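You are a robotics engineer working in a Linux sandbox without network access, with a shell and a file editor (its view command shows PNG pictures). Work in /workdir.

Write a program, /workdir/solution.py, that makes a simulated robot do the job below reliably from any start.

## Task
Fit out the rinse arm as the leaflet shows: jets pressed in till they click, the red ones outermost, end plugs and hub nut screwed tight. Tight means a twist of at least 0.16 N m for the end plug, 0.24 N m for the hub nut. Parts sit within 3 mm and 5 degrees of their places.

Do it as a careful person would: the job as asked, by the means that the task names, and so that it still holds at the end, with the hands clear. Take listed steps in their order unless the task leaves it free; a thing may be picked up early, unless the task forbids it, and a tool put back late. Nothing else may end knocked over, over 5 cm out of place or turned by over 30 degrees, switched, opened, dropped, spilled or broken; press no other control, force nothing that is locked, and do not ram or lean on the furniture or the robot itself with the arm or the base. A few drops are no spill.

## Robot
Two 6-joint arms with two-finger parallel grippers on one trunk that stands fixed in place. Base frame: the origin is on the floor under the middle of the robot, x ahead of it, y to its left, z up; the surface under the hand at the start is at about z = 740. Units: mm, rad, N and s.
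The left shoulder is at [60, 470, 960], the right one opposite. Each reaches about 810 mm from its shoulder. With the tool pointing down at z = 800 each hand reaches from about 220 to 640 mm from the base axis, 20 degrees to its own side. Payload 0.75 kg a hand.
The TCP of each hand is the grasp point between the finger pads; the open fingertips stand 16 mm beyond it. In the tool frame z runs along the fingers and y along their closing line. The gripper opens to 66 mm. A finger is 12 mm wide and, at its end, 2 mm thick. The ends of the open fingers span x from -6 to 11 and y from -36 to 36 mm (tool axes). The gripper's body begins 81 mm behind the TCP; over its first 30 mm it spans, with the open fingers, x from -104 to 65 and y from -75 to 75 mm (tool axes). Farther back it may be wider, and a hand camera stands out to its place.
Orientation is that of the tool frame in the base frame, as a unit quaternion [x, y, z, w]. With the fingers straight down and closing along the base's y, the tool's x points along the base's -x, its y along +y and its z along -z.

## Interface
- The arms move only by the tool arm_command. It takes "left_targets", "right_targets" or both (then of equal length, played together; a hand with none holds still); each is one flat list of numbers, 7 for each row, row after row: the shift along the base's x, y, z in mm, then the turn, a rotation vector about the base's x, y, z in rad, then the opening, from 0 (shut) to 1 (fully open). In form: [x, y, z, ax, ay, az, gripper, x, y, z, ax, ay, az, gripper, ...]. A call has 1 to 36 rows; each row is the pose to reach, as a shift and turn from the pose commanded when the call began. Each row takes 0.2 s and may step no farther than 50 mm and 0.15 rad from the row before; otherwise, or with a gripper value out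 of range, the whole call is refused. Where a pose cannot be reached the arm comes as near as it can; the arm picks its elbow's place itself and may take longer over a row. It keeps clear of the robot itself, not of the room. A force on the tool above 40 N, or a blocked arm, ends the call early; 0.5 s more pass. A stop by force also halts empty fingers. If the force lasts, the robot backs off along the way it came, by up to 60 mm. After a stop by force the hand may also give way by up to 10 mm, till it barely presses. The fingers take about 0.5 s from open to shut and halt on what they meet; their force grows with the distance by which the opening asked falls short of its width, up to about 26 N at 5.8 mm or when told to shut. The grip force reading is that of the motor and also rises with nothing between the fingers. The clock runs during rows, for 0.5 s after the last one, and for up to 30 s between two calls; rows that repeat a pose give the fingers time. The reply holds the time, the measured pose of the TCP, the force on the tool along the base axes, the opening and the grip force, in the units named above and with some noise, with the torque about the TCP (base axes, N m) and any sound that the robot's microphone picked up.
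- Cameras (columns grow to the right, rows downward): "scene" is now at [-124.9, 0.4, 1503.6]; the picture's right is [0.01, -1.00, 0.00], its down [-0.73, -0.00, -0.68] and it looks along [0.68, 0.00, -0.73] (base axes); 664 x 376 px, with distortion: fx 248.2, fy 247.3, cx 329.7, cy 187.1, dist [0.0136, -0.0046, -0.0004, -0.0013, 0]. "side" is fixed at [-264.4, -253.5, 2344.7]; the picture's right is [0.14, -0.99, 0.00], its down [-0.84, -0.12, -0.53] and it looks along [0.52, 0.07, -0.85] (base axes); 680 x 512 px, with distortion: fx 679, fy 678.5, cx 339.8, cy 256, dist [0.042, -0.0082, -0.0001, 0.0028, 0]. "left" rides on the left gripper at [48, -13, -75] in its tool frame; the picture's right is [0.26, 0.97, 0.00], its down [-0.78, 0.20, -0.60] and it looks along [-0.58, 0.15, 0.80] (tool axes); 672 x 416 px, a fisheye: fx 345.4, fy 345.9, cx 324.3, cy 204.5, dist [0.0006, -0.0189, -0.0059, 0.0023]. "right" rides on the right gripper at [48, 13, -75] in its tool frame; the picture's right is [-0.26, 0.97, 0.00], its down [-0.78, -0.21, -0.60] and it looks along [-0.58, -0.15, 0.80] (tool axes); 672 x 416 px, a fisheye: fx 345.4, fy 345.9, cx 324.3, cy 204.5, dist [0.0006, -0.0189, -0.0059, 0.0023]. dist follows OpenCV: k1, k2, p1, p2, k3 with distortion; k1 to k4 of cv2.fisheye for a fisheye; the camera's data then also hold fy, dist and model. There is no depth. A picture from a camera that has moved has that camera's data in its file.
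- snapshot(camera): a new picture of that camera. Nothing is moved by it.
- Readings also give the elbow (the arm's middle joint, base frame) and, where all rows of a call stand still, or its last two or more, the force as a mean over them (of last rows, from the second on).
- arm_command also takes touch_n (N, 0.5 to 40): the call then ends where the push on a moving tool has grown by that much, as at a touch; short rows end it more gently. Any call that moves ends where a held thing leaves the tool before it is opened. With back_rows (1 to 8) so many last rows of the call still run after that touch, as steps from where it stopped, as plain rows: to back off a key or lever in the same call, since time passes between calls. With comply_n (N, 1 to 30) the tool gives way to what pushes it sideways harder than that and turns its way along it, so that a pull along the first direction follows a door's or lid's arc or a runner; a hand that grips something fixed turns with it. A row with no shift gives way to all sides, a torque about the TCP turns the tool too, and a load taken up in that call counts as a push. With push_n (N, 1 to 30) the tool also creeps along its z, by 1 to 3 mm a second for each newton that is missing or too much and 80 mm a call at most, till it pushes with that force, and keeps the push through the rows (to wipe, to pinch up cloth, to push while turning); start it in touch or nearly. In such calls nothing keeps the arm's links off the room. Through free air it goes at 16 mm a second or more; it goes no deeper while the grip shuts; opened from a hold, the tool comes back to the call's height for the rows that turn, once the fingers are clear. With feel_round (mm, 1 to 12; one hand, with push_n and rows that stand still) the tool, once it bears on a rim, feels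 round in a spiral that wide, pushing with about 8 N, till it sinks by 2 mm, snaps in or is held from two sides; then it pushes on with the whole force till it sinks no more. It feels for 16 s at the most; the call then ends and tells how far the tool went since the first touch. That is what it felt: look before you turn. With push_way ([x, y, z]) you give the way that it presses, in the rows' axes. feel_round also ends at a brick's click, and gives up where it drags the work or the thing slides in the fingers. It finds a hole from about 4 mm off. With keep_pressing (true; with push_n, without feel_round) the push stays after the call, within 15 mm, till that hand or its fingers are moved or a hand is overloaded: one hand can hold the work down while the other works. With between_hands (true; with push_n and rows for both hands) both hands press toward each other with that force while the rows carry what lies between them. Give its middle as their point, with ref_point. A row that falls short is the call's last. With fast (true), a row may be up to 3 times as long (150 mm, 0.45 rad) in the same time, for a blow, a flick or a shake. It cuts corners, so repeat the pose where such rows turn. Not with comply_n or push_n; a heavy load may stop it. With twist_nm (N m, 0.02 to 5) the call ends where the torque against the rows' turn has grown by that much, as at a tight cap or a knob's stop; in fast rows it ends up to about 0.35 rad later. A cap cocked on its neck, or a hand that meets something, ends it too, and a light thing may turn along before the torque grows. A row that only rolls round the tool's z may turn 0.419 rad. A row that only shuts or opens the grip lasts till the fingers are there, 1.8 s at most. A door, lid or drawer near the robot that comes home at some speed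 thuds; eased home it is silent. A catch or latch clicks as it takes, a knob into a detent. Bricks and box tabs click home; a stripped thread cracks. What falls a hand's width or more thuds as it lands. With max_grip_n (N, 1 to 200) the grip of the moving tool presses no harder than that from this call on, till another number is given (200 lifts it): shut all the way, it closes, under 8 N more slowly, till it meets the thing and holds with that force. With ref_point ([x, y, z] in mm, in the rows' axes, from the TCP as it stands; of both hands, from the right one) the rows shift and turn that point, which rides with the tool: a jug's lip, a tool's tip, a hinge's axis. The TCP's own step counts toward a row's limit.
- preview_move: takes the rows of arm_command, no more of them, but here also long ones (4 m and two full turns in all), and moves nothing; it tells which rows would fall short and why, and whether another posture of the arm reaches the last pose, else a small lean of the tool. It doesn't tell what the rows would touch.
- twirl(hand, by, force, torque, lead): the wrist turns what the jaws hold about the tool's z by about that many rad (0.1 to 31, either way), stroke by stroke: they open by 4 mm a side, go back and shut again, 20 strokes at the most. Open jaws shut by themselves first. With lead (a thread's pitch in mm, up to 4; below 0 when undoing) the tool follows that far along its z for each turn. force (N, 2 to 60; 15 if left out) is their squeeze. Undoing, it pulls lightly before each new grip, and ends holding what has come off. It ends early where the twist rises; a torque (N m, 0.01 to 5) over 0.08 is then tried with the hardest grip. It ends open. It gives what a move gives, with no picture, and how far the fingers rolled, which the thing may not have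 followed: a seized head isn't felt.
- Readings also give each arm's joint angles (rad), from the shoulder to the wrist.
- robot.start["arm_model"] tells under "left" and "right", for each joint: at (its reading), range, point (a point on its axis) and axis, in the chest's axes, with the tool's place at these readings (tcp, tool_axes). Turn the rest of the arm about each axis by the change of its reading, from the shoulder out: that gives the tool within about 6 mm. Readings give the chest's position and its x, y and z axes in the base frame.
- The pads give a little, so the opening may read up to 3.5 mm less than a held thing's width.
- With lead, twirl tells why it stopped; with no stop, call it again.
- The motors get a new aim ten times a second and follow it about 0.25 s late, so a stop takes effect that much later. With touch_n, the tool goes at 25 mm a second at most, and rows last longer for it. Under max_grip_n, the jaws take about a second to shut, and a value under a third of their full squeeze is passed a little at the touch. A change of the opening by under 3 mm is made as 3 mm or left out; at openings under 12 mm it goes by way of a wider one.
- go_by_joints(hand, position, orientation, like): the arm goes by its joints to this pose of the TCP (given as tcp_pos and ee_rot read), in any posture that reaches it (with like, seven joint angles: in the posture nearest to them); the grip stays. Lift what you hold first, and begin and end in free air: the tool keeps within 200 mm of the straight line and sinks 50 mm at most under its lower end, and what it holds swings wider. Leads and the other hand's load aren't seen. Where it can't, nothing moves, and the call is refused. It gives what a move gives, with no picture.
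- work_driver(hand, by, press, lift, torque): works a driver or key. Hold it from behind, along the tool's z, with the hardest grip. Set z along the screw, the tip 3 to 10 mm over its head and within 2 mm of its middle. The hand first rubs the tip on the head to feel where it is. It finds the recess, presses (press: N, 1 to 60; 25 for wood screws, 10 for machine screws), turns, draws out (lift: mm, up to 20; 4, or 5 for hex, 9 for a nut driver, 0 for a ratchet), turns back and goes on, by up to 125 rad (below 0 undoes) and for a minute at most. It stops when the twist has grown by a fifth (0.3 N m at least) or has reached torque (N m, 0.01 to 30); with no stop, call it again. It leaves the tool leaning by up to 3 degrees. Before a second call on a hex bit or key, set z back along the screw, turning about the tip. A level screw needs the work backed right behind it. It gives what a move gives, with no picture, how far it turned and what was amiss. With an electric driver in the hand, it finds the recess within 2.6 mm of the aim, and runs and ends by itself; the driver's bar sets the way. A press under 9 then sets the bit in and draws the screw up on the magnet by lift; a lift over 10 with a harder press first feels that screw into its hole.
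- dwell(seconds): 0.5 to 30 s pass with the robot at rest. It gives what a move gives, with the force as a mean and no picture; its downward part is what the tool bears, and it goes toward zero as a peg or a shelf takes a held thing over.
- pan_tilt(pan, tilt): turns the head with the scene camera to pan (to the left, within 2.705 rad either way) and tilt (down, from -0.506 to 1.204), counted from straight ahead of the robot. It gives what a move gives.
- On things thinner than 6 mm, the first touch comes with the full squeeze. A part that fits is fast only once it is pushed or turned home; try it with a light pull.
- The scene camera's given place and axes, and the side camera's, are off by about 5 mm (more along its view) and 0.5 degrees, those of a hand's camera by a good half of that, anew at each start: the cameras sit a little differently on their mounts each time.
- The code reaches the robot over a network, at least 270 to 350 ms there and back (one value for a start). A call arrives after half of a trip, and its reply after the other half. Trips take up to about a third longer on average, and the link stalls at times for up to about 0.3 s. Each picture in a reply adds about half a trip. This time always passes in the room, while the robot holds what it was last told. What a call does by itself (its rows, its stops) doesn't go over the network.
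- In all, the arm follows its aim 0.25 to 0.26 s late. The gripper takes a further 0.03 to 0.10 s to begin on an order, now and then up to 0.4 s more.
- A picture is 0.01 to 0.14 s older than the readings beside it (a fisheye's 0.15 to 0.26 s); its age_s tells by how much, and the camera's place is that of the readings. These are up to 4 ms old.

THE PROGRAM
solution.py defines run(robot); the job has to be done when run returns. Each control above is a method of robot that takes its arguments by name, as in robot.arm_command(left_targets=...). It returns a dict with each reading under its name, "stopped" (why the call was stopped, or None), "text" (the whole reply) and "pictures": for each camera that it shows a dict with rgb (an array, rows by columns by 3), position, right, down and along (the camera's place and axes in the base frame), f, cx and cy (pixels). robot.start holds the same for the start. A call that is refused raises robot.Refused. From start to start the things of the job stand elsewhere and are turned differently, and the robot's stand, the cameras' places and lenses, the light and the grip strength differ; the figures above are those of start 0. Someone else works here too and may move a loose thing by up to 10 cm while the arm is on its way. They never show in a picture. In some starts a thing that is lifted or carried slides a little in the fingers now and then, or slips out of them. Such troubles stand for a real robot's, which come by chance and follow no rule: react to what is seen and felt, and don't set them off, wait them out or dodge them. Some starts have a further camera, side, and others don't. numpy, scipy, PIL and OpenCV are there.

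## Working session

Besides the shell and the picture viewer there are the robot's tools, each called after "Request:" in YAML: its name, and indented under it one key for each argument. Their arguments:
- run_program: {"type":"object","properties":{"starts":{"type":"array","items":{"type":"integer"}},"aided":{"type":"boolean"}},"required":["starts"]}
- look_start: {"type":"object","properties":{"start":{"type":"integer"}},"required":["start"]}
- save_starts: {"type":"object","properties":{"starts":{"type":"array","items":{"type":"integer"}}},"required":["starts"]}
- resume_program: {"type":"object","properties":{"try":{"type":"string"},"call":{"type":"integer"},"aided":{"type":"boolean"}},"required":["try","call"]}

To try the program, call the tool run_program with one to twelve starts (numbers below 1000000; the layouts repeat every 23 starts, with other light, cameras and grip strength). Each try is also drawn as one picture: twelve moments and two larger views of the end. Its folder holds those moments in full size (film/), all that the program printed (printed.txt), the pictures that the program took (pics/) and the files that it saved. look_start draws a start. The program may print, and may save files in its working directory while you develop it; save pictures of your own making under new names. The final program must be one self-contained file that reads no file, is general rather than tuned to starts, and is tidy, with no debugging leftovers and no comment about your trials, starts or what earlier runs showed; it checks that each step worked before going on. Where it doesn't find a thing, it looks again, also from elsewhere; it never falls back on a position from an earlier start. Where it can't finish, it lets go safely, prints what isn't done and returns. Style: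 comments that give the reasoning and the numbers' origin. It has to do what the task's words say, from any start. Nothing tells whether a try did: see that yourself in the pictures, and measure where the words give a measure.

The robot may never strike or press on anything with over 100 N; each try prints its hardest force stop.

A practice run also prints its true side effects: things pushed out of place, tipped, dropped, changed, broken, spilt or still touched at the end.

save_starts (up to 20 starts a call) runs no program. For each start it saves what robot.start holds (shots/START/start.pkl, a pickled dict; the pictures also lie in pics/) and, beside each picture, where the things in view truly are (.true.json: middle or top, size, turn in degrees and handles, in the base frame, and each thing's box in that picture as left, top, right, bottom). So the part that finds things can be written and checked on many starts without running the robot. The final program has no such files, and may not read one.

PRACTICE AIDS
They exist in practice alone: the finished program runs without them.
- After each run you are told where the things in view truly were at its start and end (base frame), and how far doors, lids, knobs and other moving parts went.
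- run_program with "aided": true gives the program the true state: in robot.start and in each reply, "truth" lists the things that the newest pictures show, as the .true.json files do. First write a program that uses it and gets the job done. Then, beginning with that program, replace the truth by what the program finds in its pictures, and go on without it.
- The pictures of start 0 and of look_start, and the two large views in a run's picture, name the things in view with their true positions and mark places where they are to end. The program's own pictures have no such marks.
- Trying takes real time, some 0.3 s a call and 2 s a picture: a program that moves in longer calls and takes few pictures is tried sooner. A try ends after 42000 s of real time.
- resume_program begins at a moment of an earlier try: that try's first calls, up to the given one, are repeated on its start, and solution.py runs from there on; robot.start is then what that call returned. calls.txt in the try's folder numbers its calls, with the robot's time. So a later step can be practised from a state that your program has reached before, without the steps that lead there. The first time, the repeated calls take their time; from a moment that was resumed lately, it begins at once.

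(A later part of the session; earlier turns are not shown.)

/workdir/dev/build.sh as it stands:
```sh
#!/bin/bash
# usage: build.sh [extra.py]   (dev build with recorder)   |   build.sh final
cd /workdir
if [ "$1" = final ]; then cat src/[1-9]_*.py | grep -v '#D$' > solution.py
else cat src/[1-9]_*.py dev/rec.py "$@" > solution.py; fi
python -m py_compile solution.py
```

```bash
cd /workdir; sed -n 300,560p src/6_job.py; cat dev/rec.py dev/e20.py
```

```text
        return self.loose[-1]

    def free_spots(self, radius):
        """Bare places on the table, those within easy reach of both arms first."""
        posts, spots = self.posts(), []
        middle = pose([430, 0, self.on_bar(0, -BAR_ABOVE_TABLE)[2]])
        for spot in np.array(around(middle, (20, 0, 0), (0, 20, 0), 6))[:, :3, 3]:
            room = (np.linalg.norm(posts[:, :2] - spot[:2], axis=1) - posts[:, 2]).min() - radius
            bare = np.zeros(24, bool)
            for picture, view in self.overviews:
                pixels = picture.project(carry(view, spot + ring(radius + 8, 0)))
                shown = picture.shows(pixels)
                bare[shown] |= picture.table[tuple(pixels[shown, ::-1].astype(int).T)]
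            reach = max(np.linalg.norm((spot - at)[:2]) for at in SHOULDER.values())
            if room > 15 and bare.all():
                spots.append((max(reach, 590) - min(room, 60), spot))
        return [spot for _, spot in sorted(spots, key=lambda entry: entry[0])]

    def hand_over(self, part, taker, seat):
        """Have the other arm put a part where the arm that fits it can reach it."""
        kind, giver = part.shape.kind, "left" if taker == "right" else "right"
        source, plans = self.site(kind, self.where(part), without=part), []
        for spot in self.free_spots(kind.radius)[:12:3]:
            site = self.site(kind, spot + kind.stem * UP, without=part)
            plans.append((Stance(giver, [source, site]), Stance(taker, [site, seat]), spot))
        plans = [plan for plan in plans if max(plan[0].cost, plan[1].cost) < FEASIBLE]
        if not plans:
            raise Trouble(f"the {kind.name} is out of reach")
        give, _, spot = min(plans, key=lambda plan: plan[0].cost + plan[1].cost)
        dbg("hand over", spot, give.cost, _.cost, np.degrees(give.pitch), np.degrees(give.yaws))  #D
        self.use(giver)
        self.pick(part, give.yaws[0], give.pitch)
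        return self.set_down(spot, give.yaws[1])

    def fetch(self, kind, y):
        """Pick the nearest part of this kind with the arm that can fit it."""
        side = self.side_for(y)
        part = min(self.find(kind), key=lambda body: np.linalg.norm(self.where(body) - SHOULDER[side]))
        seat = self.seat_site(kind, y)
        stance = Stance(side, [self.site(kind, self.where(part), without=part), seat])
        if stance.cost > FEASIBLE:
            part = self.hand_over(part, side, seat)
            stance = Stance(side, [self.site(kind, self.where(part), without=part), seat])
        dbg("stance", side, stance.cost, np.degrees(stance.pitch), np.degrees(stance.yaws), self.where(part))  #D
        self.use(side)
        self.pick(part, stance.yaws[0], stance.pitch)

    # -- Fitting --------------------------------------------------------------

    def enter(self, kind, y):
        """Lead the held part into its hole or onto the spindle.  Gives the hand's yaw."""
        arm, way = self.arm, WAYS[kind]
        cost, yaw = self.seat_site(kind, y).best_yaw(arm.side, self.held_pitch())
        if cost > FEASIBLE:
            raise Trouble(f"the {kind.name} has turned in the fingers")
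        entered = max(way.mouth - 3.5, (way.mouth + way.rest) / 2)
        self.travel(self.holding_at(self.on_bar(y, way.mouth + 15), yaw))
        # The chamfers take up about 1 mm; after a miss the aim is varied by as much.
        for aside in [0 * UP, *-ring(1.1, 0, 6)[[0, 3, 1, 4, 5, 2]], *ring(2.1, 0, 6)]:
            aside = turn([0, 0, yaw]) @ aside
            self.refit_held(*self.bar_bodies())
            miss = arm.approach(self.holding_at(self.on_bar(y, way.mouth + 2.5) + aside, yaw),
                                self.held.at[:3, 3], 0.6)
            self.descend(self.on_bar(y, way.mouth - 4.5) + aside)
            # A stem's short chamfer moves the arm aside only under a firmer push.
            for force in (4, 8, 12) if kind.stem else ():
                if self.where(self.held)[2] > self.on_bar(y, entered)[2]:
                    arm.press(self.holding_at(self.on_bar(y, way.mouth - 1) + aside, yaw),
                              self.held.at[:3, 3], [force - 2, force])
                    dbg("   urge", force, turn([0, 0, -yaw]) @ (self.where(self.held) - self.on_bar(y)))  #D
            self.refit_held(*self.bar_bodies(y))
            dbg("   entered?", kind.name.split()[-1], round(np.degrees(self.held_pitch())), turn([0, 0, -yaw]) @ (self.where(self.held) - self.on_bar(y)), self.where(self.held)[2] < self.on_bar(y, entered)[2], miss)  #D
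            if self.where(self.held)[2] < self.on_bar(y, entered)[2]:
                arm.move(self.holding_at(self.on_bar(y, way.rest), yaw), pace=4)
                return yaw
            arm.move(self.holding_at(self.on_bar(y, way.mouth + 12), yaw), pace=8)
        raise Trouble(f"the {kind.name} does not go in")

    def insert(self, kind, y):
        """Put the held part on its place, start it in the same grip, and let go."""
        arm, way = self.arm, WAYS[kind]
        arm.clicked = False
        yaw, origin = self.enter(kind, y), self.held.at[:3, 3]
        if way.twist:
            arm.follow([self.holding_at(self.on_bar(y, way.rest), yaw - angle) for angle in STROKE],
                       push=3, point=origin, hold=3)
        self.bear_down(self.holding_at(self.on_bar(y, way.home), yaw), origin, way.push)
        self.release(kind)
        arm.move(raised(arm.tool, 35), pace=10)

    def bear_down(self, tool, point, most):
        """Press ever harder, up to most newtons or till something clicks."""
        for force in range(4, most + 1, 4):
            if not self.arm.clicked:
                self.arm.press(tool, point, np.linspace(force - 3, force, 3))
                dbg("   press", force, carry(self.arm.tool, point) - carry(tool, point), self.arm.force, self.arm.gap)  #D

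    def press_home(self, kind, y):
        """Press on the part's top with the fingertips till it is home."""
        arm, way = self.arm, WAYS[kind]
        top = self.on_bar(y, way.home + kind.height)
        stance = Stance(arm.side, [Site(top, way.press_gap, self.posts(without=y))])
        # The fingertips' lower corner is what touches, so that goes over the middle.
        corner = PINCH + (4, 0, 0)
        axes = tool_axes(stance.yaws[0], stance.pitch)
        tool = pose(top - axes @ corner, axes)
        self.travel(raised(tool, 35))
        height = self.measure(kind, y, way.rest) - way.home
        arm.grip(way.press_gap)
        arm.approach(raised(tool, height + 3), corner, 1)
        arm.move(tool, pace=3)
        self.bear_down(tool, corner, 32)
        arm.relax()
        arm.move(raised(tool, 35), pace=10)
        arm.grip(opening_for(kind))

    def push_fit(self, kind, y):
        """See that a part is home, and that a jet has clicked; press on it till it is so."""
        arm, way = self.arm, WAYS[kind]
        if (not arm.clicked) if kind.stem else way.rest > way.home:
            self.press_home(kind, y)
        if self.measure(kind, y, way.home) > way.home + 1.3:
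            self.press_home(kind, y)
            if self.measure(kind, y, way.home) > way.home + 1.3:
                raise Trouble(f"the {kind.name} does not go home")
        if kind.stem and not arm.clicked:
            raise Trouble(f"the {kind.name} did not click")

    def twist(self, y):
        """The torque that the part at this place sets against a clockwise turn."""
        lever = self.arm.tool[:3, 3] - self.on_bar(y)
        return (self.arm.torque + np.cross(lever, self.arm.force) / 1000)[2]

    def screw(self, kind, y):
        """Turn the part down its thread stroke by stroke, till it has resisted enough in two grips."""
        arm, way = self.arm, WAYS[kind]
        stance = Stance(arm.side, [self.seat_site(kind, y)])
        yaws = stance.yaws[0] - STROKE
        drop = THREAD_PITCH * STROKE[-1] / (2 * np.pi)
        dbg("screw", stance.cost, np.degrees(stance.pitch), np.degrees(yaws[0]))  #D

        def at(height, angle):
            return pinch(self.on_bar(y, height + way.tip), angle, stance.pitch)

        arm.opening = opening_for(kind, 5)
        self.travel(at(way.rest + 30, yaws[-1]))
        height, idle, excess, proofs = self.measure(kind, y, way.rest), None, 0, 0
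        arm.approach(at(height + 1, yaws[-1]), PINCH, 1)
        for _ in range(int((way.rest - way.home) / drop) + 12):
            arm.follow([at(height + 1, angle) for angle in yaws[::-1]])
            height = self.measure(kind, y, height)
            near = height < way.home + 1.3
            if near and idle is None:
                # The joints' friction reads as torque too; open fingers show how much.
                idle = []
                for angle in yaws[1:]:
                    arm.follow([at(height + 1, angle)])
                    idle.append(self.twist(y))
                dbg("   idle ", np.array(idle))  #D
                continue
            for _ in range(2):
                arm.steer(PINCH, carry(at(height, yaws[0]), PINCH))
            arm.grip(0)
            if not self.holds(kind):
                raise Trouble(f"the fingers missed the {kind.name}")
            if near:
                rises = []  #D
                for angle, friction in zip(yaws[1:], idle):
                    arm.follow([at(height - drop / 2, angle)])
                    # A reading is good to about 0.06 N m; only what lies beyond that counts.
                    excess += max(self.twist(y) - friction - 0.06 - way.twist, 0)
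                    rises.append(self.twist(y) - friction)  #D
                    if excess > 0.4 * way.twist:
                        proofs, excess = proofs + 1, 0
                        break
                dbg("   rises", np.array(rises), arm.gap)  #D
            else:
                arm.follow([at(height - drop / 2, angle) for angle in yaws],
                           push=3 * (height > way.rest - 1), point=PINCH, hold=3)
            self.release(kind)
            height -= drop
            if proofs == 2:
                arm.move(raised(arm.tool, 35), pace=10)
                return
        raise Trouble(f"the {kind.name} does not get tight")

    def stands_in_place(self, kind, y):
        """Look whether such a part is on its place already."""
        self.use(self.side_for(y))
        seat = self.seat_site(kind, y)
        stance = Stance(self.arm.side, [seat])
        self.arm.opening = opening_for(kind)
        self.travel(raised(pinch(seat.place, stance.yaws[0], stance.pitch), 45))
        try:
            self.measure(kind, y, WAYS[kind].rest)
        except Trouble:
            return False
        return True

    def fit(self, kind, y, again):
        if not self.calibrated:
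            self.calibrate()
        if not (again and self.stands_in_place(kind, y)):
            self.fetch(kind, y)
            self.insert(kind, y)
        (self.screw if WAYS[kind].twist else self.push_fit)(kind, y)
        self.fitted.append(Body(kind.seated, "bar", pose([0, y, WAYS[kind].home])))

    def let_go(self, kind, y):
        """Free the hand after trouble: a part stays in its place or goes on the table."""
        arm = self.arm
        if self.held and self.holds(kind):
            offset = self.where(self.held) - self.on_bar(y)
            if np.hypot(*offset[:2]) > 3 or offset[2] > WAYS[kind].mouth - 2:
                plans = [(*self.site(kind, spot).best_yaw(arm.side, self.held_pitch()), spot)
                         for spot in self.free_spots(kind.radius + 15)]
                if not plans:
                    raise Trouble("there is no bare place on the table")
                _, yaw, spot = min(plans, key=lambda plan: plan[0])
                self.set_down(spot, yaw)
        arm.relax()
        self.held = None
        arm.grip(max(arm.opening, arm.gap + 10))
        arm.move(raised(arm.tool, 30), pace=12)
        self.loose = []

    def work(self):
        """Do the steps in turn.  After trouble, free the hand, look again and retry."""
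        failures = 0
        while self.todo and failures < 6:
            checkpoint(self); dbg("=== STEP", self.todo[0][0].name, self.todo[0][1], self.arm.reply["t"])  #D
            try:
                if failures:
                    self.let_go(*self.todo[0])
                self.fit(*self.todo[0], again=failures > 0)
                self.todo, failures = self.todo[1:], 0
            except Trouble as trouble:
                dbg("!!! TROUBLE", trouble); print("TROUBLE", ncall(), self.todo[0][0].name, str(trouble).split(":")[-1][:50])  #D
                failures, self.trouble = failures + 1, trouble

    def withdraw(self):
        for _ in range(3):
            with suppress(Trouble):
                if self.todo:
                    self.let_go(*self.todo[0])
                return self.park()


def run(robot):
    robot = Recorder(robot)  #D
    job = Job(robot)
    job.work()
    job.withdraw()
    if job.todo:
        print(f"Stopped because {job.trouble}.")
        print("Not fitted:", ", ".join(kind.name for kind, _ in job.todo))
    else:
        print("The rinse arm is fitted out.")
import pickle as _pk, builtins as _b, time as _time
_LOG=[];_F=open('log.txt','w')
def dbg(*a):
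    _b.print(*[np.round(x,2) if isinstance(x,(np.ndarray,float)) else x for x in a],file=_F,flush=True)
np.set_printoptions(suppress=True,linewidth=220,precision=2)
def _strip(o):
    o=dict(o)
    if o.get('pictures'): o['pictures']={k:{**v,'rgb':None} for k,v in o['pictures'].items()}
    return o
class Recorder:
    def __init__(s,robot):
        s._r=robot;s.start=robot.start;s.Refused=robot.Refused;_LOG.append(('start',{},_strip(robot.start)));s._f=open('log.pkl','wb');_pk.dump(_LOG[-1],s._f);s.truth={}
        s._note(robot.start)
    def _note(s,o):
        if o.get('truth'): s.truth=o['truth']
    def __getattr__(s,name):
        def f(**k):
            o=getattr(s._r,name)(**k);_LOG.append((name,k,_strip(o)));_pk.dump(_LOG[-1],s._f);s._f.flush();s._note(o)
            for l in o['text'].split('\n'):
                if l and name!='snapshot' and not l.startswith(('t:','left_','right_','chest','head','left joints','right joints','stops so')): dbg('   >>',len(_LOG)-1,l[:200])
            return o
        return f
def ncall(): return len(_LOG)-1
import copyreg as _cr, io as _io, os as _os
def _kind(n): return next(k for k in KINDS if k.name==n)
class _P(_pk.Pickler):
    def persistent_id(s,o):
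        if isinstance(o,Recorder): return ('robot',)
        if isinstance(o,dict) and 'rgb' in o: return ('none',)
        if isinstance(o,Kind): return ('kind',o.name)
        if isinstance(o,type) and globals().get(o.__name__) is o and o.__module__==__name__: return ('class',o.__name__)
        if isinstance(o,Shape) and o.kind is not None:
            for n in('seated','whole'):
                if getattr(o.kind,n) is o: return ('shape',o.kind.name,n)
def checkpoint(obj):
    import copy
    o=copy.copy(obj);o.overviews=[]
    for p,v in obj.overviews:
        p=copy.copy(p);p.rgb=p.colours=p.likenesses=None;o.overviews.append((p,v))
    _P(open(f'c{ncall():03d}.pkl','wb'),4).dump(o);dbg('CHECKPOINT',ncall())
def revive(data,robot):
    class U(_pk.Unpickler):
        def persistent_load(s,p): return None if p[0]=='none' else robot if p[0]=='robot' else _kind(p[1]) if p[0]=='kind' else globals()[p[1]] if p[0]=='class' else getattr(_kind(p[1]),p[2])
    return U(_io.BytesIO(data)).load()
def true_near(job,name,near):
    r=job.arm.robot;c=[t for t in (r.truth or []) if name.split()[-1] in t['name'] and 'rack' not in t['name']]
    if not c: return ''
    t=min(c,key=lambda t:np.hypot(t['centre'][0]-near[0],t['centre'][1]-near[1]));return f"T{np.round(np.subtract(t['centre'],near),0)} {t.get('tilt','')}"
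def show(job,pic,bodies,name,*notes):
    E=job.estimate;b=bodies[0]
    _pk.dump((E.state,E.covariance,E.anchor,pic.side,pic.joints,[(b.frame,b.at,b.shape.kind and b.shape.kind.name,b.shape.kind and b.shape is b.shape.kind.whole) for b in bodies]),open(f's{ncall():03d}.pkl','wb'))
    if name=='survey': return dbg(ncall(),name,pic.side,[x.shape.kind.name[:5] for x in bodies if x.frame=='table'])
    k=b.shape.kind;t=''
    if k:
        w=(job.arm.tool if b.frame=='tool' else E.frame(b.frame))@b.at
        t=f"{np.round(b.at[:3,3],1)} lean{np.round(np.degrees(w[:2,2]),1)} "+true_near(job,k.name,carry(w,[0,0,(k.height-(8 if k.stem else 0))/2]))
    dbg(ncall(),name,t,'sup',' '.join(f'{x.support:.2f}/{x.seen:.0f}' for x in bodies[:2]),*notes)

# test: blue jets get no push in the grip; the first red jet and the first plug are set down once
WAYS[BLUE].push = 0
_enter=Job.enter;_once=set()
def enter(self,kind,y):
    if kind in (RED,PLUG) and kind not in _once:
        _once.add(kind); raise Trouble('forced')
    return _enter(self,kind,y)
Job.enter=enter
def run(robot):
    robot=Recorder(robot); job=revive(open('/workdir/runs/031_start10/c579.pkl','rb').read(),robot)
    job.work(); job.withdraw(); print([k.name for k,_ in job.todo])
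```

```bash
cd /workdir; sed -i "s/    job.work(); job.withdraw(); print/    job.survey(); job.work(); job.withdraw(); print/" dev/e20.py; sed -i 's/^WAYS\[BLUE\].push = 0//' dev/e20.py; dev/build.sh dev/e20.py; tail -4 solution.py; grep -n CHECKPOINT -A1 runs/031_start10/log.txt | grep -v '^--' | paste - - | cut -c1-120
```

```text
Job.enter=enter
def run(robot):
    robot=Recorder(robot); job=revive(open('/workdir/runs/031_start10/c579.pkl','rb').read(),robot)
    job.survey(); job.work(); job.withdraw(); print([k.name for k,_ in job.todo])
1:CHECKPOINT 0	2-=== STEP bearing bush 0 0.0
59:CHECKPOINT 129	60-=== STEP hub seal 0 258.6
90:CHECKPOINT 213	91-=== STEP hub cover 0 426.1
103:CHECKPOINT 248	104-=== STEP hub nut 0 487.4
157:CHECKPOINT 579	158-=== STEP blue jet -55 1088.2
184:CHECKPOINT 650	185-=== STEP blue jet -95 1199.8
201:CHECKPOINT 688	202-=== STEP blue jet 55 1265.0
217:CHECKPOINT 722	218-=== STEP blue jet 95 1329.1
236:CHECKPOINT 767	237-=== STEP red jet -135 1409.9
254:CHECKPOINT 809	255-=== STEP red jet 135 1481.9
303:CHECKPOINT 977	304-=== STEP red jet 135 1738.5
315:CHECKPOINT 1002	316-=== STEP red jet 135 1797.0
327:CHECKPOINT 1018	328-=== STEP red jet 135 1835.7
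337:CHECKPOINT 1034	338-=== STEP red jet 135 1873.4
349:CHECKPOINT 1050	350-=== STEP red jet 135 1910.4
```

Request:
resume_program:
  try: "031_start10"
  call: 767
  aided: true

```text
start 10: the program ran to its end; ended at 1861 s after 207 calls; force stops 0; side effects: none; picture: runs/033_start10/film.png
truly, at the start (base frame, mm): bearing bush middle [519.0, 122.0, 750.0], turned -115.0 degrees; hub seal middle [701.0, 159.0, 744.0], turned -86.0 degrees; hub cover middle [693.0, -482.0, 744.0], turned -87.0 degrees; red drive jet middle [495.0, -43.0, 760.0], turned -82.0 degrees; blue fan jet middle [489.0, 2.0, 760.0], turned -82.0 degrees; blue fan jet middle [501.0, -87.0, 760.0], turned -82.0 degrees; blue fan jet middle [373.0, -202.0, 760.0], turned -82.0 degrees; blue fan jet middle [367.0, -158.0, 760.0], turned -82.0 degrees; red drive jet middle [379.0, -247.0, 760.0], turned -82.0 degrees; end plug middle [481.0, 56.0, 759.0], turned -82.0 degrees; end plug middle [386.0, -302.0, 759.0], turned -82.0 degrees; hub nut middle [566.0, -437.0, 747.0], turned -111.0 degrees; right jet rack middle [377.0, -232.0, 748.0], turned -82.0 degrees; left jet rack middle [491.0, -13.0, 748.0], turned -82.0 degrees; rinse arm middle [585.0, -150.0, 785.0], turned -90.0 degrees
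truly, at the end (base frame, mm): hub seal middle [584.0, -151.0, 789.0], turned 167.0 degrees; hub cover middle [585.0, -150.0, 799.0], turned -54.0 degrees; red drive jet middle [494.0, -43.0, 760.0], turned -82.0 degrees; blue fan jet middle [584.0, -55.0, 779.0], turned -148.0 degrees; blue fan jet middle [584.0, -95.0, 779.0], turned -179.0 degrees; blue fan jet middle [584.0, -205.0, 779.0], turned -128.0 degrees; blue fan jet middle [584.0, -245.0, 779.0], turned -66.0 degrees; red drive jet middle [379.0, -247.0, 760.0], turned -82.0 degrees; end plug middle [480.0, 56.0, 759.0], turned -82.0 degrees; end plug middle [386.0, -301.0, 759.0], turned -82.0 degrees; hub nut middle [584.0, -150.0, 810.0], turned -92.0 degrees; right jet rack middle [377.0, -232.0, 748.0], turned -82.0 degrees; rinse arm middle [584.0, -150.0, 785.0], turned -90.0 degrees
TROUBLE 80 blue jet no blue jet is to be seen
TROUBLE 104 blue jet the blue jet did not click
TROUBLE 129 blue jet the blue jet did not click
TROUBLE 153 blue jet the blue jet did not click
TROUBLE 178 blue jet the blue jet did not click
TROUBLE 203 blue jet the blue jet did not click
['blue jet', 'blue jet', 'blue jet', 'blue jet', 'red jet', 'red jet', 'end plug', 'end plug']
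```

```bash
cd /workdir; sed -i "s/c579.pkl/c767.pkl/" dev/e20.py; dev/build.sh dev/e20.py; tail -2 solution.py
```

```text
    robot=Recorder(robot); job=revive(open('/workdir/runs/031_start10/c767.pkl','rb').read(),robot)
    job.survey(); job.work(); job.withdraw(); print([k.name for k,_ in job.todo])
```

Request:
resume_program:
  try: "031_start10"
  call: 767
  aided: true

```text
start 10: the program ran to its end; ended at 2410 s after 518 calls; force stops 0; side effects: none; picture: runs/034_start10/film.png
truly, at the start (base frame, mm): bearing bush middle [519.0, 122.0, 750.0], turned -115.0 degrees; hub seal middle [701.0, 159.0, 744.0], turned -86.0 degrees; hub cover middle [693.0, -482.0, 744.0], turned -87.0 degrees; red drive jet middle [495.0, -43.0, 760.0], turned -82.0 degrees; blue fan jet middle [489.0, 2.0, 760.0], turned -82.0 degrees; blue fan jet middle [501.0, -87.0, 760.0], turned -82.0 degrees; blue fan jet middle [373.0, -202.0, 760.0], turned -82.0 degrees; blue fan jet middle [367.0, -158.0, 760.0], turned -82.0 degrees; red drive jet middle [379.0, -247.0, 760.0], turned -82.0 degrees; end plug middle [481.0, 56.0, 759.0], turned -82.0 degrees; end plug middle [386.0, -302.0, 759.0], turned -82.0 degrees; hub nut middle [566.0, -437.0, 747.0], turned -111.0 degrees; right jet rack middle [377.0, -232.0, 748.0], turned -82.0 degrees; left jet rack middle [491.0, -13.0, 748.0], turned -82.0 degrees; rinse arm middle [585.0, -150.0, 785.0], turned -90.0 degrees
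truly, at the end (base frame, mm): hub seal middle [584.0, -150.0, 789.0], turned 167.0 degrees; hub cover middle [585.0, -150.0, 799.0], turned -53.0 degrees; red drive jet middle [585.0, -15.0, 779.0], turned -90.0 degrees; blue fan jet middle [585.0, -55.0, 779.0], turned -148.0 degrees; blue fan jet middle [585.0, -95.0, 779.0], turned -179.0 degrees; blue fan jet middle [585.0, -205.0, 779.0], turned -128.0 degrees; blue fan jet middle [585.0, -245.0, 779.0], turned -66.0 degrees; red drive jet middle [585.0, -285.0, 779.0], turned -51.0 degrees; end plug middle [585.0, 37.0, 777.0], turned -62.0 degrees; end plug middle [585.0, -337.0, 777.0], turned -11.0 degrees; hub nut middle [585.0, -150.0, 810.0], turned -92.0 degrees; right jet rack middle [377.0, -232.0, 748.0], turned -82.0 degrees
TROUBLE 32 red jet forced
TROUBLE 149 end plug forced
[]
```

```bash
cd /workdir; python dev/st.py 034 | grep -v 'strokes.*\]$' | head -30; dev/build.sh; tail -3 solution.py | cut -c1-100; cat dev/st.py
```

```text
== 034_start10
  red-135 cost 0.16 tries0 minsup0.85 !!forced
  red-135 cost 0.01 tries1 minsup0.24 snap20 slid [-2. -0. -0.]
  plug-187 cost 0.37 tries0 minsup1.0 !!forced
  snaps ['20', '8']
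        w=(job.arm.tool if b.frame=='tool' else E.frame(b.frame))@b.at
        t=f"{np.round(b.at[:3,3],1)} lean{np.round(np.degrees(w[:2,2]),1)} "+true_near(job,k.name,ca
    dbg(ncall(),name,t,'sup',' '.join(f'{x.support:.2f}/{x.seen:.0f}' for x in bodies[:2]),*notes)
# st.py RUNPREFIX : one compact report per start
import sys,glob,re
import numpy as np
for d in sorted(glob.glob('/workdir/runs/'+sys.argv[1]+'*')):
    t=open(d+'/log.txt').read(); t=re.sub(r' +',' ',t).replace('[ ','[').replace(' ]',']'); print('==',d.split('/')[-1])
    for s in t.split('=== STEP ')[1:]:
        h=s.split('\n')[0].split(); name=h[1][:4]+h[2] if h[1]!='jet' else h[0][:3]+h[2]
        ent=re.findall(r'entered\? \w+ (\d+) \[(.*?)\] (\w+)',s)
        snap=re.findall(r'heard: (\w+).*\n press (\d+)',s)
        ris=[np.array(r.split(),float) for r in re.findall(r'rises \[(.*?)\]',s)]
        sl=[np.round(np.array(m.split(),float),0) for m in re.findall(r'held .*moved \[(.*?)\]',s)]
        sl=[m for m in sl if np.abs(m).max()>=2]
        sup=[float(x) for x in re.findall(r'(?:held|table|bar) .*?sup ([\d.]+)/',s)]
        cost=re.findall(r'stance \w+ ([\d.]+)',s)
        tr=re.findall(r'!!! TROUBLE (.*)',s); other=[x for x in re.findall(r'>> (\d+ .*)',s) if 'snap' not in x]
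        odd=len(ent)!=1 or sl or tr or other or ris or min(sup+[1])<.65 or any(float(c)>2 for c in cost)
        if odd or '-a' in sys.argv:
            print(' ',name,'cost',*cost,f'tries{len(ent)}',f'minsup{min(sup+[1])}',*[a+b for a,b in snap],*(['slid']+sl if sl else []),*[x[:60] for x in other],*['!!'+x[:50] for x in tr],
                  *([f'strokes{len(ris)}']+[r[-3:] for r in ris[-2:]] if ris else []))
    print('  snaps',re.findall(r'heard: snap.*\n press (\d+)',t))
```

Request:
run_program:
  starts: [115,116,117,118,119,120,121,122]

```text
start 115: the program ran to its end; ended at 2032 s after 1108 calls; force stops 0; side effects: none; picture: runs/035_start115/film.png
truly, at the start (base frame, mm): bearing bush middle [490.0, 129.0, 750.0], turned -87.0 degrees; hub seal middle [687.0, 166.0, 744.0], turned -125.0 degrees; hub cover middle [687.0, -425.0, 744.0], turned -95.0 degrees; red drive jet middle [386.0, -105.0, 760.0], turned -88.0 degrees; blue fan jet middle [384.0, -60.0, 760.0], turned -88.0 degrees; blue fan jet middle [388.0, -150.0, 760.0], turned -88.0 degrees; blue fan jet middle [396.0, -284.0, 760.0], turned -93.0 degrees; blue fan jet middle [398.0, -239.0, 760.0], turned -93.0 degrees; red drive jet middle [394.0, -329.0, 760.0], turned -93.0 degrees; end plug middle [382.0, -5.0, 759.0], turned -88.0 degrees; end plug middle [391.0, -384.0, 759.0], turned -93.0 degrees; hub nut middle [599.0, -435.0, 747.0], turned -127.0 degrees; left jet rack middle [385.0, -75.0, 748.0], turned -88.0 degrees; right jet rack middle [395.0, -314.0, 748.0], turned -93.0 degrees; rinse arm middle [585.0, -150.0, 785.0], turned -90.0 degrees
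truly, at the end (base frame, mm): bearing bush middle [584.0, -150.0, 785.0], turned -115.0 degrees; hub seal middle [584.0, -151.0, 789.0], turned -150.0 degrees; hub cover middle [584.0, -149.0, 799.0], turned -72.0 degrees; red drive jet middle [585.0, -14.0, 779.0], turned -90.0 degrees; blue fan jet middle [585.0, -54.0, 779.0], turned -161.0 degrees; blue fan jet middle [585.0, -94.0, 779.0], turned 177.0 degrees; blue fan jet middle [585.0, -204.0, 779.0], turned -131.0 degrees; blue fan jet middle [585.0, -244.0, 779.0], turned -145.0 degrees; red drive jet middle [585.0, -284.0, 779.0], turned -40.0 degrees; end plug middle [585.0, 38.0, 777.0], turned -9.0 degrees; end plug middle [585.0, -336.0, 777.0], turned 17.0 degrees; hub nut middle [585.0, -149.0, 810.0], turned -98.0 degrees; right jet rack middle [397.0, -314.0, 748.0], turned -95.0 degrees
TROUBLE 32 bearing bush the bearing bush is not where it was thought to be
The rinse arm is fitted out.

start 116: the program ran to its end; ended at 2335 s after 1211 calls; force stops 0; side effects: none; picture: runs/035_start116/film.png
truly, at the start (base frame, mm): bearing bush middle [556.0, 140.0, 750.0], turned -81.0 degrees; hub seal middle [651.0, 155.0, 744.0], turned -73.0 degrees; hub cover middle [686.0, -492.0, 744.0], turned -103.0 degrees; red drive jet middle [417.0, -102.0, 760.0], turned -109.0 degrees; blue fan jet middle [432.0, -59.0, 760.0], turned -109.0 degrees; blue fan jet middle [403.0, -145.0, 760.0], turned -109.0 degrees; blue fan jet middle [431.0, -305.0, 760.0], turned -66.0 degrees; blue fan jet middle [412.0, -264.0, 760.0], turned -66.0 degrees; red drive jet middle [449.0, -346.0, 760.0], turned -66.0 degrees; end plug middle [449.0, -7.0, 759.0], turned -109.0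 degrees; end plug middle [472.0, -396.0, 759.0], turned -66.0 degrees; hub nut middle [514.0, -486.0, 747.0], turned -126.0 degrees; left jet rack middle [427.0, -74.0, 748.0], turned -109.0 degrees; right jet rack middle [443.0, -332.0, 748.0], turned -66.0 degrees; rinse arm middle [585.0, -150.0, 785.0], turned -90.0 degrees
truly, at the end (base frame, mm): hub seal middle [584.0, -151.0, 788.0], turned -164.0 degrees; hub cover middle [585.0, -150.0, 799.0], turned -73.0 degrees; red drive jet middle [585.0, -15.0, 779.0], turned -105.0 degrees; blue fan jet middle [585.0, -55.0, 779.0], turned 176.0 degrees; blue fan jet middle [585.0, -95.0, 779.0], turned 150.0 degrees; blue fan jet middle [585.0, -205.0, 779.0], turned -106.0 degrees; blue fan jet middle [585.0, -245.0, 779.0], turned -27.0 degrees; red drive jet middle [585.0, -285.0, 779.0], turned -22.0 degrees; end plug middle [586.0, 37.0, 777.0], turned -25.0 degrees; end plug middle [585.0, -337.0, 777.0], turned 36.0 degrees; hub nut middle [585.0, -150.0, 810.0], turned -20.0 degrees; right jet rack middle [443.0, -332.0, 748.0], turned -66.0 degrees
TROUBLE 41 bearing bush the bearing bush is not where it was thought to be
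The rinse arm is fitted out.

start 117: the program ran to its end; ended at 2145 s after 1170 calls; force stops 1, the hardest at 47 N; side effects: none; picture: runs/035_start117/film.png
truly, at the start (base frame, mm): bearing bush middle [533.0, 206.0, 750.0], turned -106.0 degrees; hub seal middle [626.0, 136.0, 744.0], turned -61.0 degrees; hub cover middle [664.0, -420.0, 744.0], turned -59.0 degrees; red drive jet middle [440.0, 16.0, 760.0], turned -79.0 degrees; blue fan jet middle [431.0, 60.0, 760.0], turned -79.0 degrees; blue fan jet middle [449.0, -28.0, 760.0], turned -79.0 degrees; blue fan jet middle [416.0, -301.0, 760.0], turned -95.0 degrees; blue fan jet middle [420.0, -257.0, 760.0], turned -95.0 degrees; red drive jet middle [411.0, -346.0, 760.0], turned -95.0 degrees; end plug middle [420.0, 114.0, 759.0], turned -79.0 degrees; end plug middle [406.0, -401.0, 759.0], turned -95.0 degrees; hub nut middle [494.0, -395.0, 747.0], turned -56.0 degrees; right jet rack middle [413.0, -331.0, 748.0], turned -95.0 degrees; rinse arm middle [585.0, -150.0, 785.0], turned -90.0 degrees; left jet rack middle [434.0, 45.0, 748.0], turned -79.0 degrees
truly, at the end (base frame, mm): bearing bush middle [584.0, -151.0, 785.0], turned -121.0 degrees; hub seal middle [584.0, -150.0, 789.0], turned -164.0 degrees; hub cover middle [584.0, -150.0, 799.0], turned -23.0 degrees; red drive jet middle [585.0, -15.0, 779.0], turned -91.0 degrees; blue fan jet middle [585.0, -55.0, 779.0], turned -156.0 degrees; blue fan jet middle [585.0, -95.0, 779.0], turned -176.0 degrees; blue fan jet middle [585.0, -205.0, 779.0], turned -128.0 degrees; blue fan jet middle [585.0, -245.0, 779.0], turned -56.0 degrees; red drive jet middle [585.0, -285.0, 779.0], turned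 -49.0 degrees; end plug middle [585.0, 37.0, 777.0], turned 27.0 degrees; end plug middle [584.0, -337.0, 777.0], turned 11.0 degrees; hub nut middle [585.0, -150.0, 810.0], turned 49.0 degrees; right jet rack middle [413.0, -329.0, 748.0], turned -95.0 degrees
TROUBLE 639 blue jet  the force on the tool passed its limit at 47 N (t
The rinse arm is fitted out.

start 118: the program ran to its end; ended at 2112 s after 1109 calls; force stops 0; side effects: none; picture: runs/035_start118/film.png
truly, at the start (base frame, mm): bearing bush middle [476.0, 101.0, 750.0], turned -57.0 degrees; hub seal middle [560.0, 155.0, 744.0], turned -123.0 degrees; hub cover middle [695.0, -463.0, 744.0], turned -66.0 degrees; red drive jet middle [408.0, 13.0, 760.0], turned -90.0 degrees; blue fan jet middle [408.0, 58.0, 760.0], turned -90.0 degrees; blue fan jet middle [408.0, -32.0, 760.0], turned -90.0 degrees; blue fan jet middle [328.0, -186.0, 760.0], turned -78.0 degrees; blue fan jet middle [318.0, -142.0, 760.0], turned -78.0 degrees; red drive jet middle [337.0, -230.0, 760.0], turned -78.0 degrees; end plug middle [408.0, 113.0, 759.0], turned -90.0 degrees; end plug middle [348.0, -284.0, 759.0], turned -78.0 degrees; hub nut middle [474.0, -397.0, 747.0], turned -71.0 degrees; right jet rack middle [334.0, -216.0, 748.0], turned -78.0 degrees; left jet rack middle [408.0, 43.0, 748.0], turned -90.0 degrees; rinse arm middle [585.0, -150.0, 785.0], turned -90.0 degrees
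truly, at the end (base frame, mm): hub cover middle [584.0, -149.0, 799.0], turned -37.0 degrees; red drive jet middle [585.0, -14.0, 779.0], turned -103.0 degrees; blue fan jet middle [585.0, -54.0, 779.0], turned -160.0 degrees; blue fan jet middle [585.0, -94.0, 779.0], turned -120.0 degrees; end plug middle [585.0, 38.0, 777.0], turned -16.0 degrees; end plug middle [584.0, -336.0, 777.0], turned 9.0 degrees; hub nut middle [585.0, -149.0, 810.0], turned 27.0 degrees; right jet rack middle [334.0, -216.0, 748.0], turned -78.0 degrees
The rinse arm is fitted out.

start 119: the program ran to its end; ended at 1983 s after 1161 calls; force stops 0; side effects: none; picture: runs/035_start119/film.png
truly, at the start (base frame, mm): bearing bush middle [523.0, 175.0, 750.0], turned -105.0 degrees; hub seal middle [671.0, 170.0, 744.0], turned -94.0 degrees; hub cover middle [673.0, -481.0, 744.0], turned -55.0 degrees; red drive jet middle [439.0, 9.0, 760.0], turned -74.0 degrees; blue fan jet middle [426.0, 53.0, 760.0], turned -74.0 degrees; blue fan jet middle [452.0, -34.0, 760.0], turned -74.0 degrees; blue fan jet middle [501.0, -343.0, 760.0], turned -93.0 degrees; blue fan jet middle [503.0, -298.0, 760.0], turned -93.0 degrees; red drive jet middle [499.0, -388.0, 760.0], turned -93.0 degrees; end plug middle [411.0, 105.0, 759.0], turned -74.0 degrees; end plug middle [496.0, -442.0, 759.0], turned -93.0 degrees; hub nut middle [580.0, -428.0, 747.0], turned -63.0 degrees; rinse arm middle [585.0, -150.0, 785.0], turned -90.0 degrees; right jet rack middle [499.0, -373.0, 748.0], turned -93.0 degrees; left jet rack middle [430.0, 38.0, 748.0], turned -74.0 degrees
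truly, at the end (base frame, mm): hub seal middle [584.0, -151.0, 789.0], turned 172.0 degrees; hub cover middle [586.0, -150.0, 799.0], turned -11.0 degrees; red drive jet middle [439.0, 9.0, 760.0], turned -74.0 degrees; blue fan jet middle [426.0, 53.0, 760.0], turned -74.0 degrees; blue fan jet middle [452.0, -34.0, 760.0], turned -74.0 degrees; blue fan jet middle [501.0, -343.0, 760.0], turned -93.0 degrees; blue fan jet middle [503.0, -298.0, 760.0], turned -93.0 degrees; red drive jet middle [499.0, -388.0, 760.0], turned -93.0 degrees; end plug middle [411.0, 105.0, 759.0], turned -74.0 degrees; end plug middle [496.0, -442.0, 759.0], turned -93.0 degrees; hub nut middle [585.0, -150.0, 810.0], turned -52.0 degrees; right jet rack middle [499.0, -373.0, 748.0], turned -93.0 degrees
TROUBLE 404 hub nut the hub nut does not go in
TROUBLE 602 hub nut the hub nut does not go in
TROUBLE 799 hub nut the hub nut does not go in
TROUBLE 882 hub nut the hub nut is not on its place
TROUBLE 1148 hub nut  the held thing left the tool; the commanded pose 
TROUBLE 1157 hub nut the hub nut is not on its place
Stopped because the hub nut is not on its place.
Not fitted: hub nut, blue jet, blue jet, blue jet, blue jet, red jet, red jet, end plug, end plug

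start 120: the program ran to its end; ended at 2141 s after 1091 calls; force stops 0; side effects: none; picture: runs/035_start120/film.png
truly, at the start (base frame, mm): bearing bush middle [460.0, 107.0, 750.0], turned -69.0 degrees; hub seal middle [622.0, 156.0, 744.0], turned -86.0 degrees; hub cover middle [698.0, -452.0, 744.0], turned -73.0 degrees; red drive jet middle [391.0, -84.0, 760.0], turned -67.0 degrees; blue fan jet middle [374.0, -42.0, 760.0], turned -67.0 degrees; blue fan jet middle [408.0, -125.0, 760.0], turned -67.0 degrees; blue fan jet middle [395.0, -274.0, 760.0], turned -118.0 degrees; blue fan jet middle [416.0, -234.0, 760.0], turned -118.0 degrees; red drive jet middle [374.0, -313.0, 760.0], turned -118.0 degrees; end plug middle [353.0, 9.0, 759.0], turned -67.0 degrees; end plug middle [348.0, -362.0, 759.0], turned -118.0 degrees; hub nut middle [575.0, -454.0, 747.0], turned -69.0 degrees; left jet rack middle [379.0, -56.0, 748.0], turned -67.0 degrees; right jet rack middle [381.0, -300.0, 748.0], turned -118.0 degrees; rinse arm middle [585.0, -150.0, 785.0], turned -90.0 degrees
truly, at the end (base frame, mm): bearing bush middle [584.0, -151.0, 785.0], turned -70.0 degrees; hub seal middle [583.0, -151.0, 789.0], turned -135.0 degrees; hub cover middle [585.0, -150.0, 799.0], turned -42.0 degrees; red drive jet middle [585.0, -16.0, 779.0], turned -65.0 degrees; blue fan jet middle [585.0, -56.0, 779.0], turned -150.0 degrees; blue fan jet middle [585.0, -96.0, 779.0], turned -165.0 degrees; blue fan jet middle [585.0, -206.0, 779.0], turned -160.0 degrees; blue fan jet middle [585.0, -246.0, 779.0], turned -94.0 degrees; red drive jet middle [585.0, -286.0, 779.0], turned -73.0 degrees; end plug middle [586.0, 36.0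, 777.0], turned 29.0 degrees; end plug middle [585.0, -338.0, 777.0], turned -12.0 degrees; hub nut middle [585.0, -151.0, 810.0], turned 13.0 degrees; right jet rack middle [381.0, -300.0, 748.0], turned -118.0 degrees
The rinse arm is fitted out.

start 121: the program ran to its end; ended at 1965 s after 1076 calls; force stops 0; side effects: none; picture: runs/035_start121/film.png
truly, at the start (base frame, mm): bearing bush middle [525.0, 122.0, 750.0], turned -118.0 degrees; hub seal middle [670.0, 187.0, 744.0], turned -57.0 degrees; hub cover middle [659.0, -431.0, 744.0], turned -89.0 degrees; red drive jet middle [440.0, 36.0, 760.0], turned -99.0 degrees; blue fan jet middle [448.0, 80.0, 760.0], turned -99.0 degrees; blue fan jet middle [433.0, -9.0, 760.0], turned -99.0 degrees; blue fan jet middle [457.0, -165.0, 760.0], turned -92.0 degrees; blue fan jet middle [459.0, -120.0, 760.0], turned -92.0 degrees; red drive jet middle [456.0, -210.0, 760.0], turned -92.0 degrees; end plug middle [456.0, 134.0, 759.0], turned -99.0 degrees; end plug middle [454.0, -265.0, 759.0], turned -92.0 degrees; hub nut middle [441.0, -450.0, 747.0], turned -111.0 degrees; left jet rack middle [445.0, 65.0, 748.0], turned -99.0 degrees; right jet rack middle [457.0, -195.0, 748.0], turned -92.0 degrees; rinse arm middle [585.0, -150.0, 785.0], turned -90.0 degrees
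truly, at the end (base frame, mm): bearing bush middle [584.0, -150.0, 785.0], turned 170.0 degrees; hub seal middle [583.0, -150.0, 789.0], turned -164.0 degrees; hub cover middle [585.0, -150.0, 799.0], turned -52.0 degrees; red drive jet middle [585.0, -15.0, 779.0], turned -115.0 degrees; blue fan jet middle [585.0, -55.0, 779.0], turned -162.0 degrees; blue fan jet middle [585.0, -95.0, 779.0], turned -154.0 degrees; blue fan jet middle [585.0, -205.0, 779.0], turned -115.0 degrees; blue fan jet middle [585.0, -245.0, 779.0], turned -73.0 degrees; red drive jet middle [585.0, -285.0, 779.0], turned -72.0 degrees; end plug middle [585.0, 37.0, 777.0], turned -6.0 degrees; end plug middle [584.0, -337.0, 777.0], turned -100.0 degrees; hub nut middle [585.0, -150.0, 810.0], turned -23.0 degrees; right jet rack middle [456.0, -195.0, 748.0], turned -92.0 degrees
The rinse arm is fitted out.

start 122: the program ran to its end; ended at 2041 s after 1078 calls; force stops 0; side effects: none; picture: runs/035_start122/film.png
truly, at the start (base frame, mm): bearing bush middle [525.0, 166.0, 750.0], turned -56.0 degrees; hub seal middle [707.0, 156.0, 744.0], turned -103.0 degrees; hub cover middle [688.0, -478.0, 744.0], turned -120.0 degrees; red drive jet middle [436.0, -53.0, 760.0], turned -99.0 degrees; blue fan jet middle [443.0, -8.0, 760.0], turned -99.0 degrees; blue fan jet middle [429.0, -97.0, 760.0], turned -99.0 degrees; blue fan jet middle [462.0, -271.0, 760.0], turned -103.0 degrees; blue fan jet middle [472.0, -227.0, 760.0], turned -103.0 degrees; red drive jet middle [452.0, -315.0, 760.0], turned -103.0 degrees; end plug middle [451.0, 46.0, 759.0], turned -99.0 degrees; end plug middle [440.0, -369.0, 759.0], turned -103.0 degrees; hub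 nut middle [450.0, -459.0, 747.0], turned -70.0 degrees; left jet rack middle [441.0, -23.0, 748.0], turned -99.0 degrees; right jet rack middle [455.0, -301.0, 748.0], turned -103.0 degrees; rinse arm middle [585.0, -150.0, 785.0], turned -90.0 degrees
truly, at the end (base frame, mm): bearing bush middle [584.0, -150.0, 785.0], turned -135.0 degrees; hub seal middle [584.0, -150.0, 789.0], turned 120.0 degrees; hub cover middle [584.0, -149.0, 799.0], turned -89.0 degrees; red drive jet middle [585.0, -15.0, 779.0], turned -105.0 degrees; blue fan jet middle [585.0, -55.0, 779.0], turned -159.0 degrees; blue fan jet middle [585.0, -95.0, 779.0], turned -123.0 degrees; blue fan jet middle [585.0, -205.0, 779.0], turned -131.0 degrees; blue fan jet middle [585.0, -245.0, 779.0], turned -82.0 degrees; red drive jet middle [585.0, -285.0, 779.0], turned -57.0 degrees; end plug middle [586.0, 37.0, 777.0], turned -16.0 degrees; end plug middle [584.0, -337.0, 777.0], turned -5.0 degrees; hub nut middle [585.0, -150.0, 810.0], turned 28.0 degrees; right jet rack middle [455.0, -301.0, 748.0], turned -102.0 degrees
The rinse arm is fitted out.
```

```bash
cd /workdir; python dev/st.py 035 | grep -v 'strokes.*\]$' | cut -c1-200
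```

```text
== 035_start115
  bush0 cost 5.5 tries0 minsup0.0 !!the bearing bush is not where it was thought to be
  bush0 cost 0.78 tries1 minsup0.39
  seal0 cost 0.0 tries1 minsup0.73 slid [-0. -0.  2.] [ 1.  0. -2.]
  blu55 cost 0.97 tries2 minsup0.79 snap16
  snaps ['8', '12', '16', '20', '16', '16']
== 035_start116
  bush0 cost tries0 minsup0.0 !!the bearing bush is not where it was thought to be
  bush0 cost 0.01 tries1 minsup0.31
  seal0 cost 0.02 tries7 minsup0.76 slid [1. 0. 4.] [1. 0. 3.]
  cove0 cost 0.0 tries3 minsup0.83
  blu55 cost 0.97 tries1 minsup0.74 snap8 slid [1. 0. 2.]
  red135 cost 1.01 tries1 minsup0.7 snap8 slid [-2. -0.  0.]
  snaps ['8', '20', '8', '16', '8', '8']
== 035_start117
  bush0 cost 0.04 tries2 minsup0.83
  blu55 cost 0.89 tries1 minsup0.66 639 stopped in row 4 (right hand): the force on the tool pas !!stopped in row 4 (right hand): the force on the to
  blu55 cost tries0 minsup0.92 snap12
  red135 cost 1.02 tries3 minsup0.77 snap4
  snaps ['12', '16', '12', '12', '20', '4']
== 035_start118
  bush0 cost 4.23 tries1 minsup0.83
  seal0 cost 0.03 tries1 minsup0.75 slid [-1.  0.  2.] [-2. -0.  1.]
  snaps ['12', '12', '16', '12', '12', '12']
== 035_start119
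  bush0 cost 0.03 tries1 minsup0.83 slid [-0. -3.  0.]
  seal0 cost 0.02 tries1 minsup0.8 slid [ 1. -4. -1.]
  cove0 cost 0.0 tries1 minsup0.78 slid [-0. -3. -0.]
  nut0 cost 0.27 tries13 minsup0.87 slid [ 1. -4. -1.] !!the hub nut does not go in
  nut0 cost 0.2 tries13 minsup0.15 slid [-0. -3.  0.] [ 3. -0. -1.] !!the hub nut does not go in
  nut0 cost 0.25 tries13 minsup0.18 slid [-1. -3.  1.] !!the hub nut does not go in
  nut0 cost 0.25 tries3 minsup0.11 slid [-1. -3.  0.] !!the hub nut is not on its place
  nut0 cost tries0 minsup0.87 !!the hub nut is not on its place
  snaps []
== 035_start120
  seal0 cost 0.0 tries1 minsup0.73 slid [2. 0. 1.] [ 2. -0.  0.]
  red-135 cost 0.2 tries2 minsup0.8 snap12
  snaps ['16', '16', '8', '12', '12', '16']
== 035_start121
  seal0 cost 0.01 tries1 minsup0.8 slid [-2.  0.  1.] [ 3.  0. -1.]
  snaps ['12', '12', '12', '16', '12', '12']
== 035_start122
  bush0 cost 0.03 tries1 minsup0.9 slid [ 2.  0. -0.] [1. 0. 3.]
  seal0 cost 0.1 tries1 minsup0.78 slid [ 2. -0.  1.]
  snaps ['20', '20', '16', '8', '20', '8']
```

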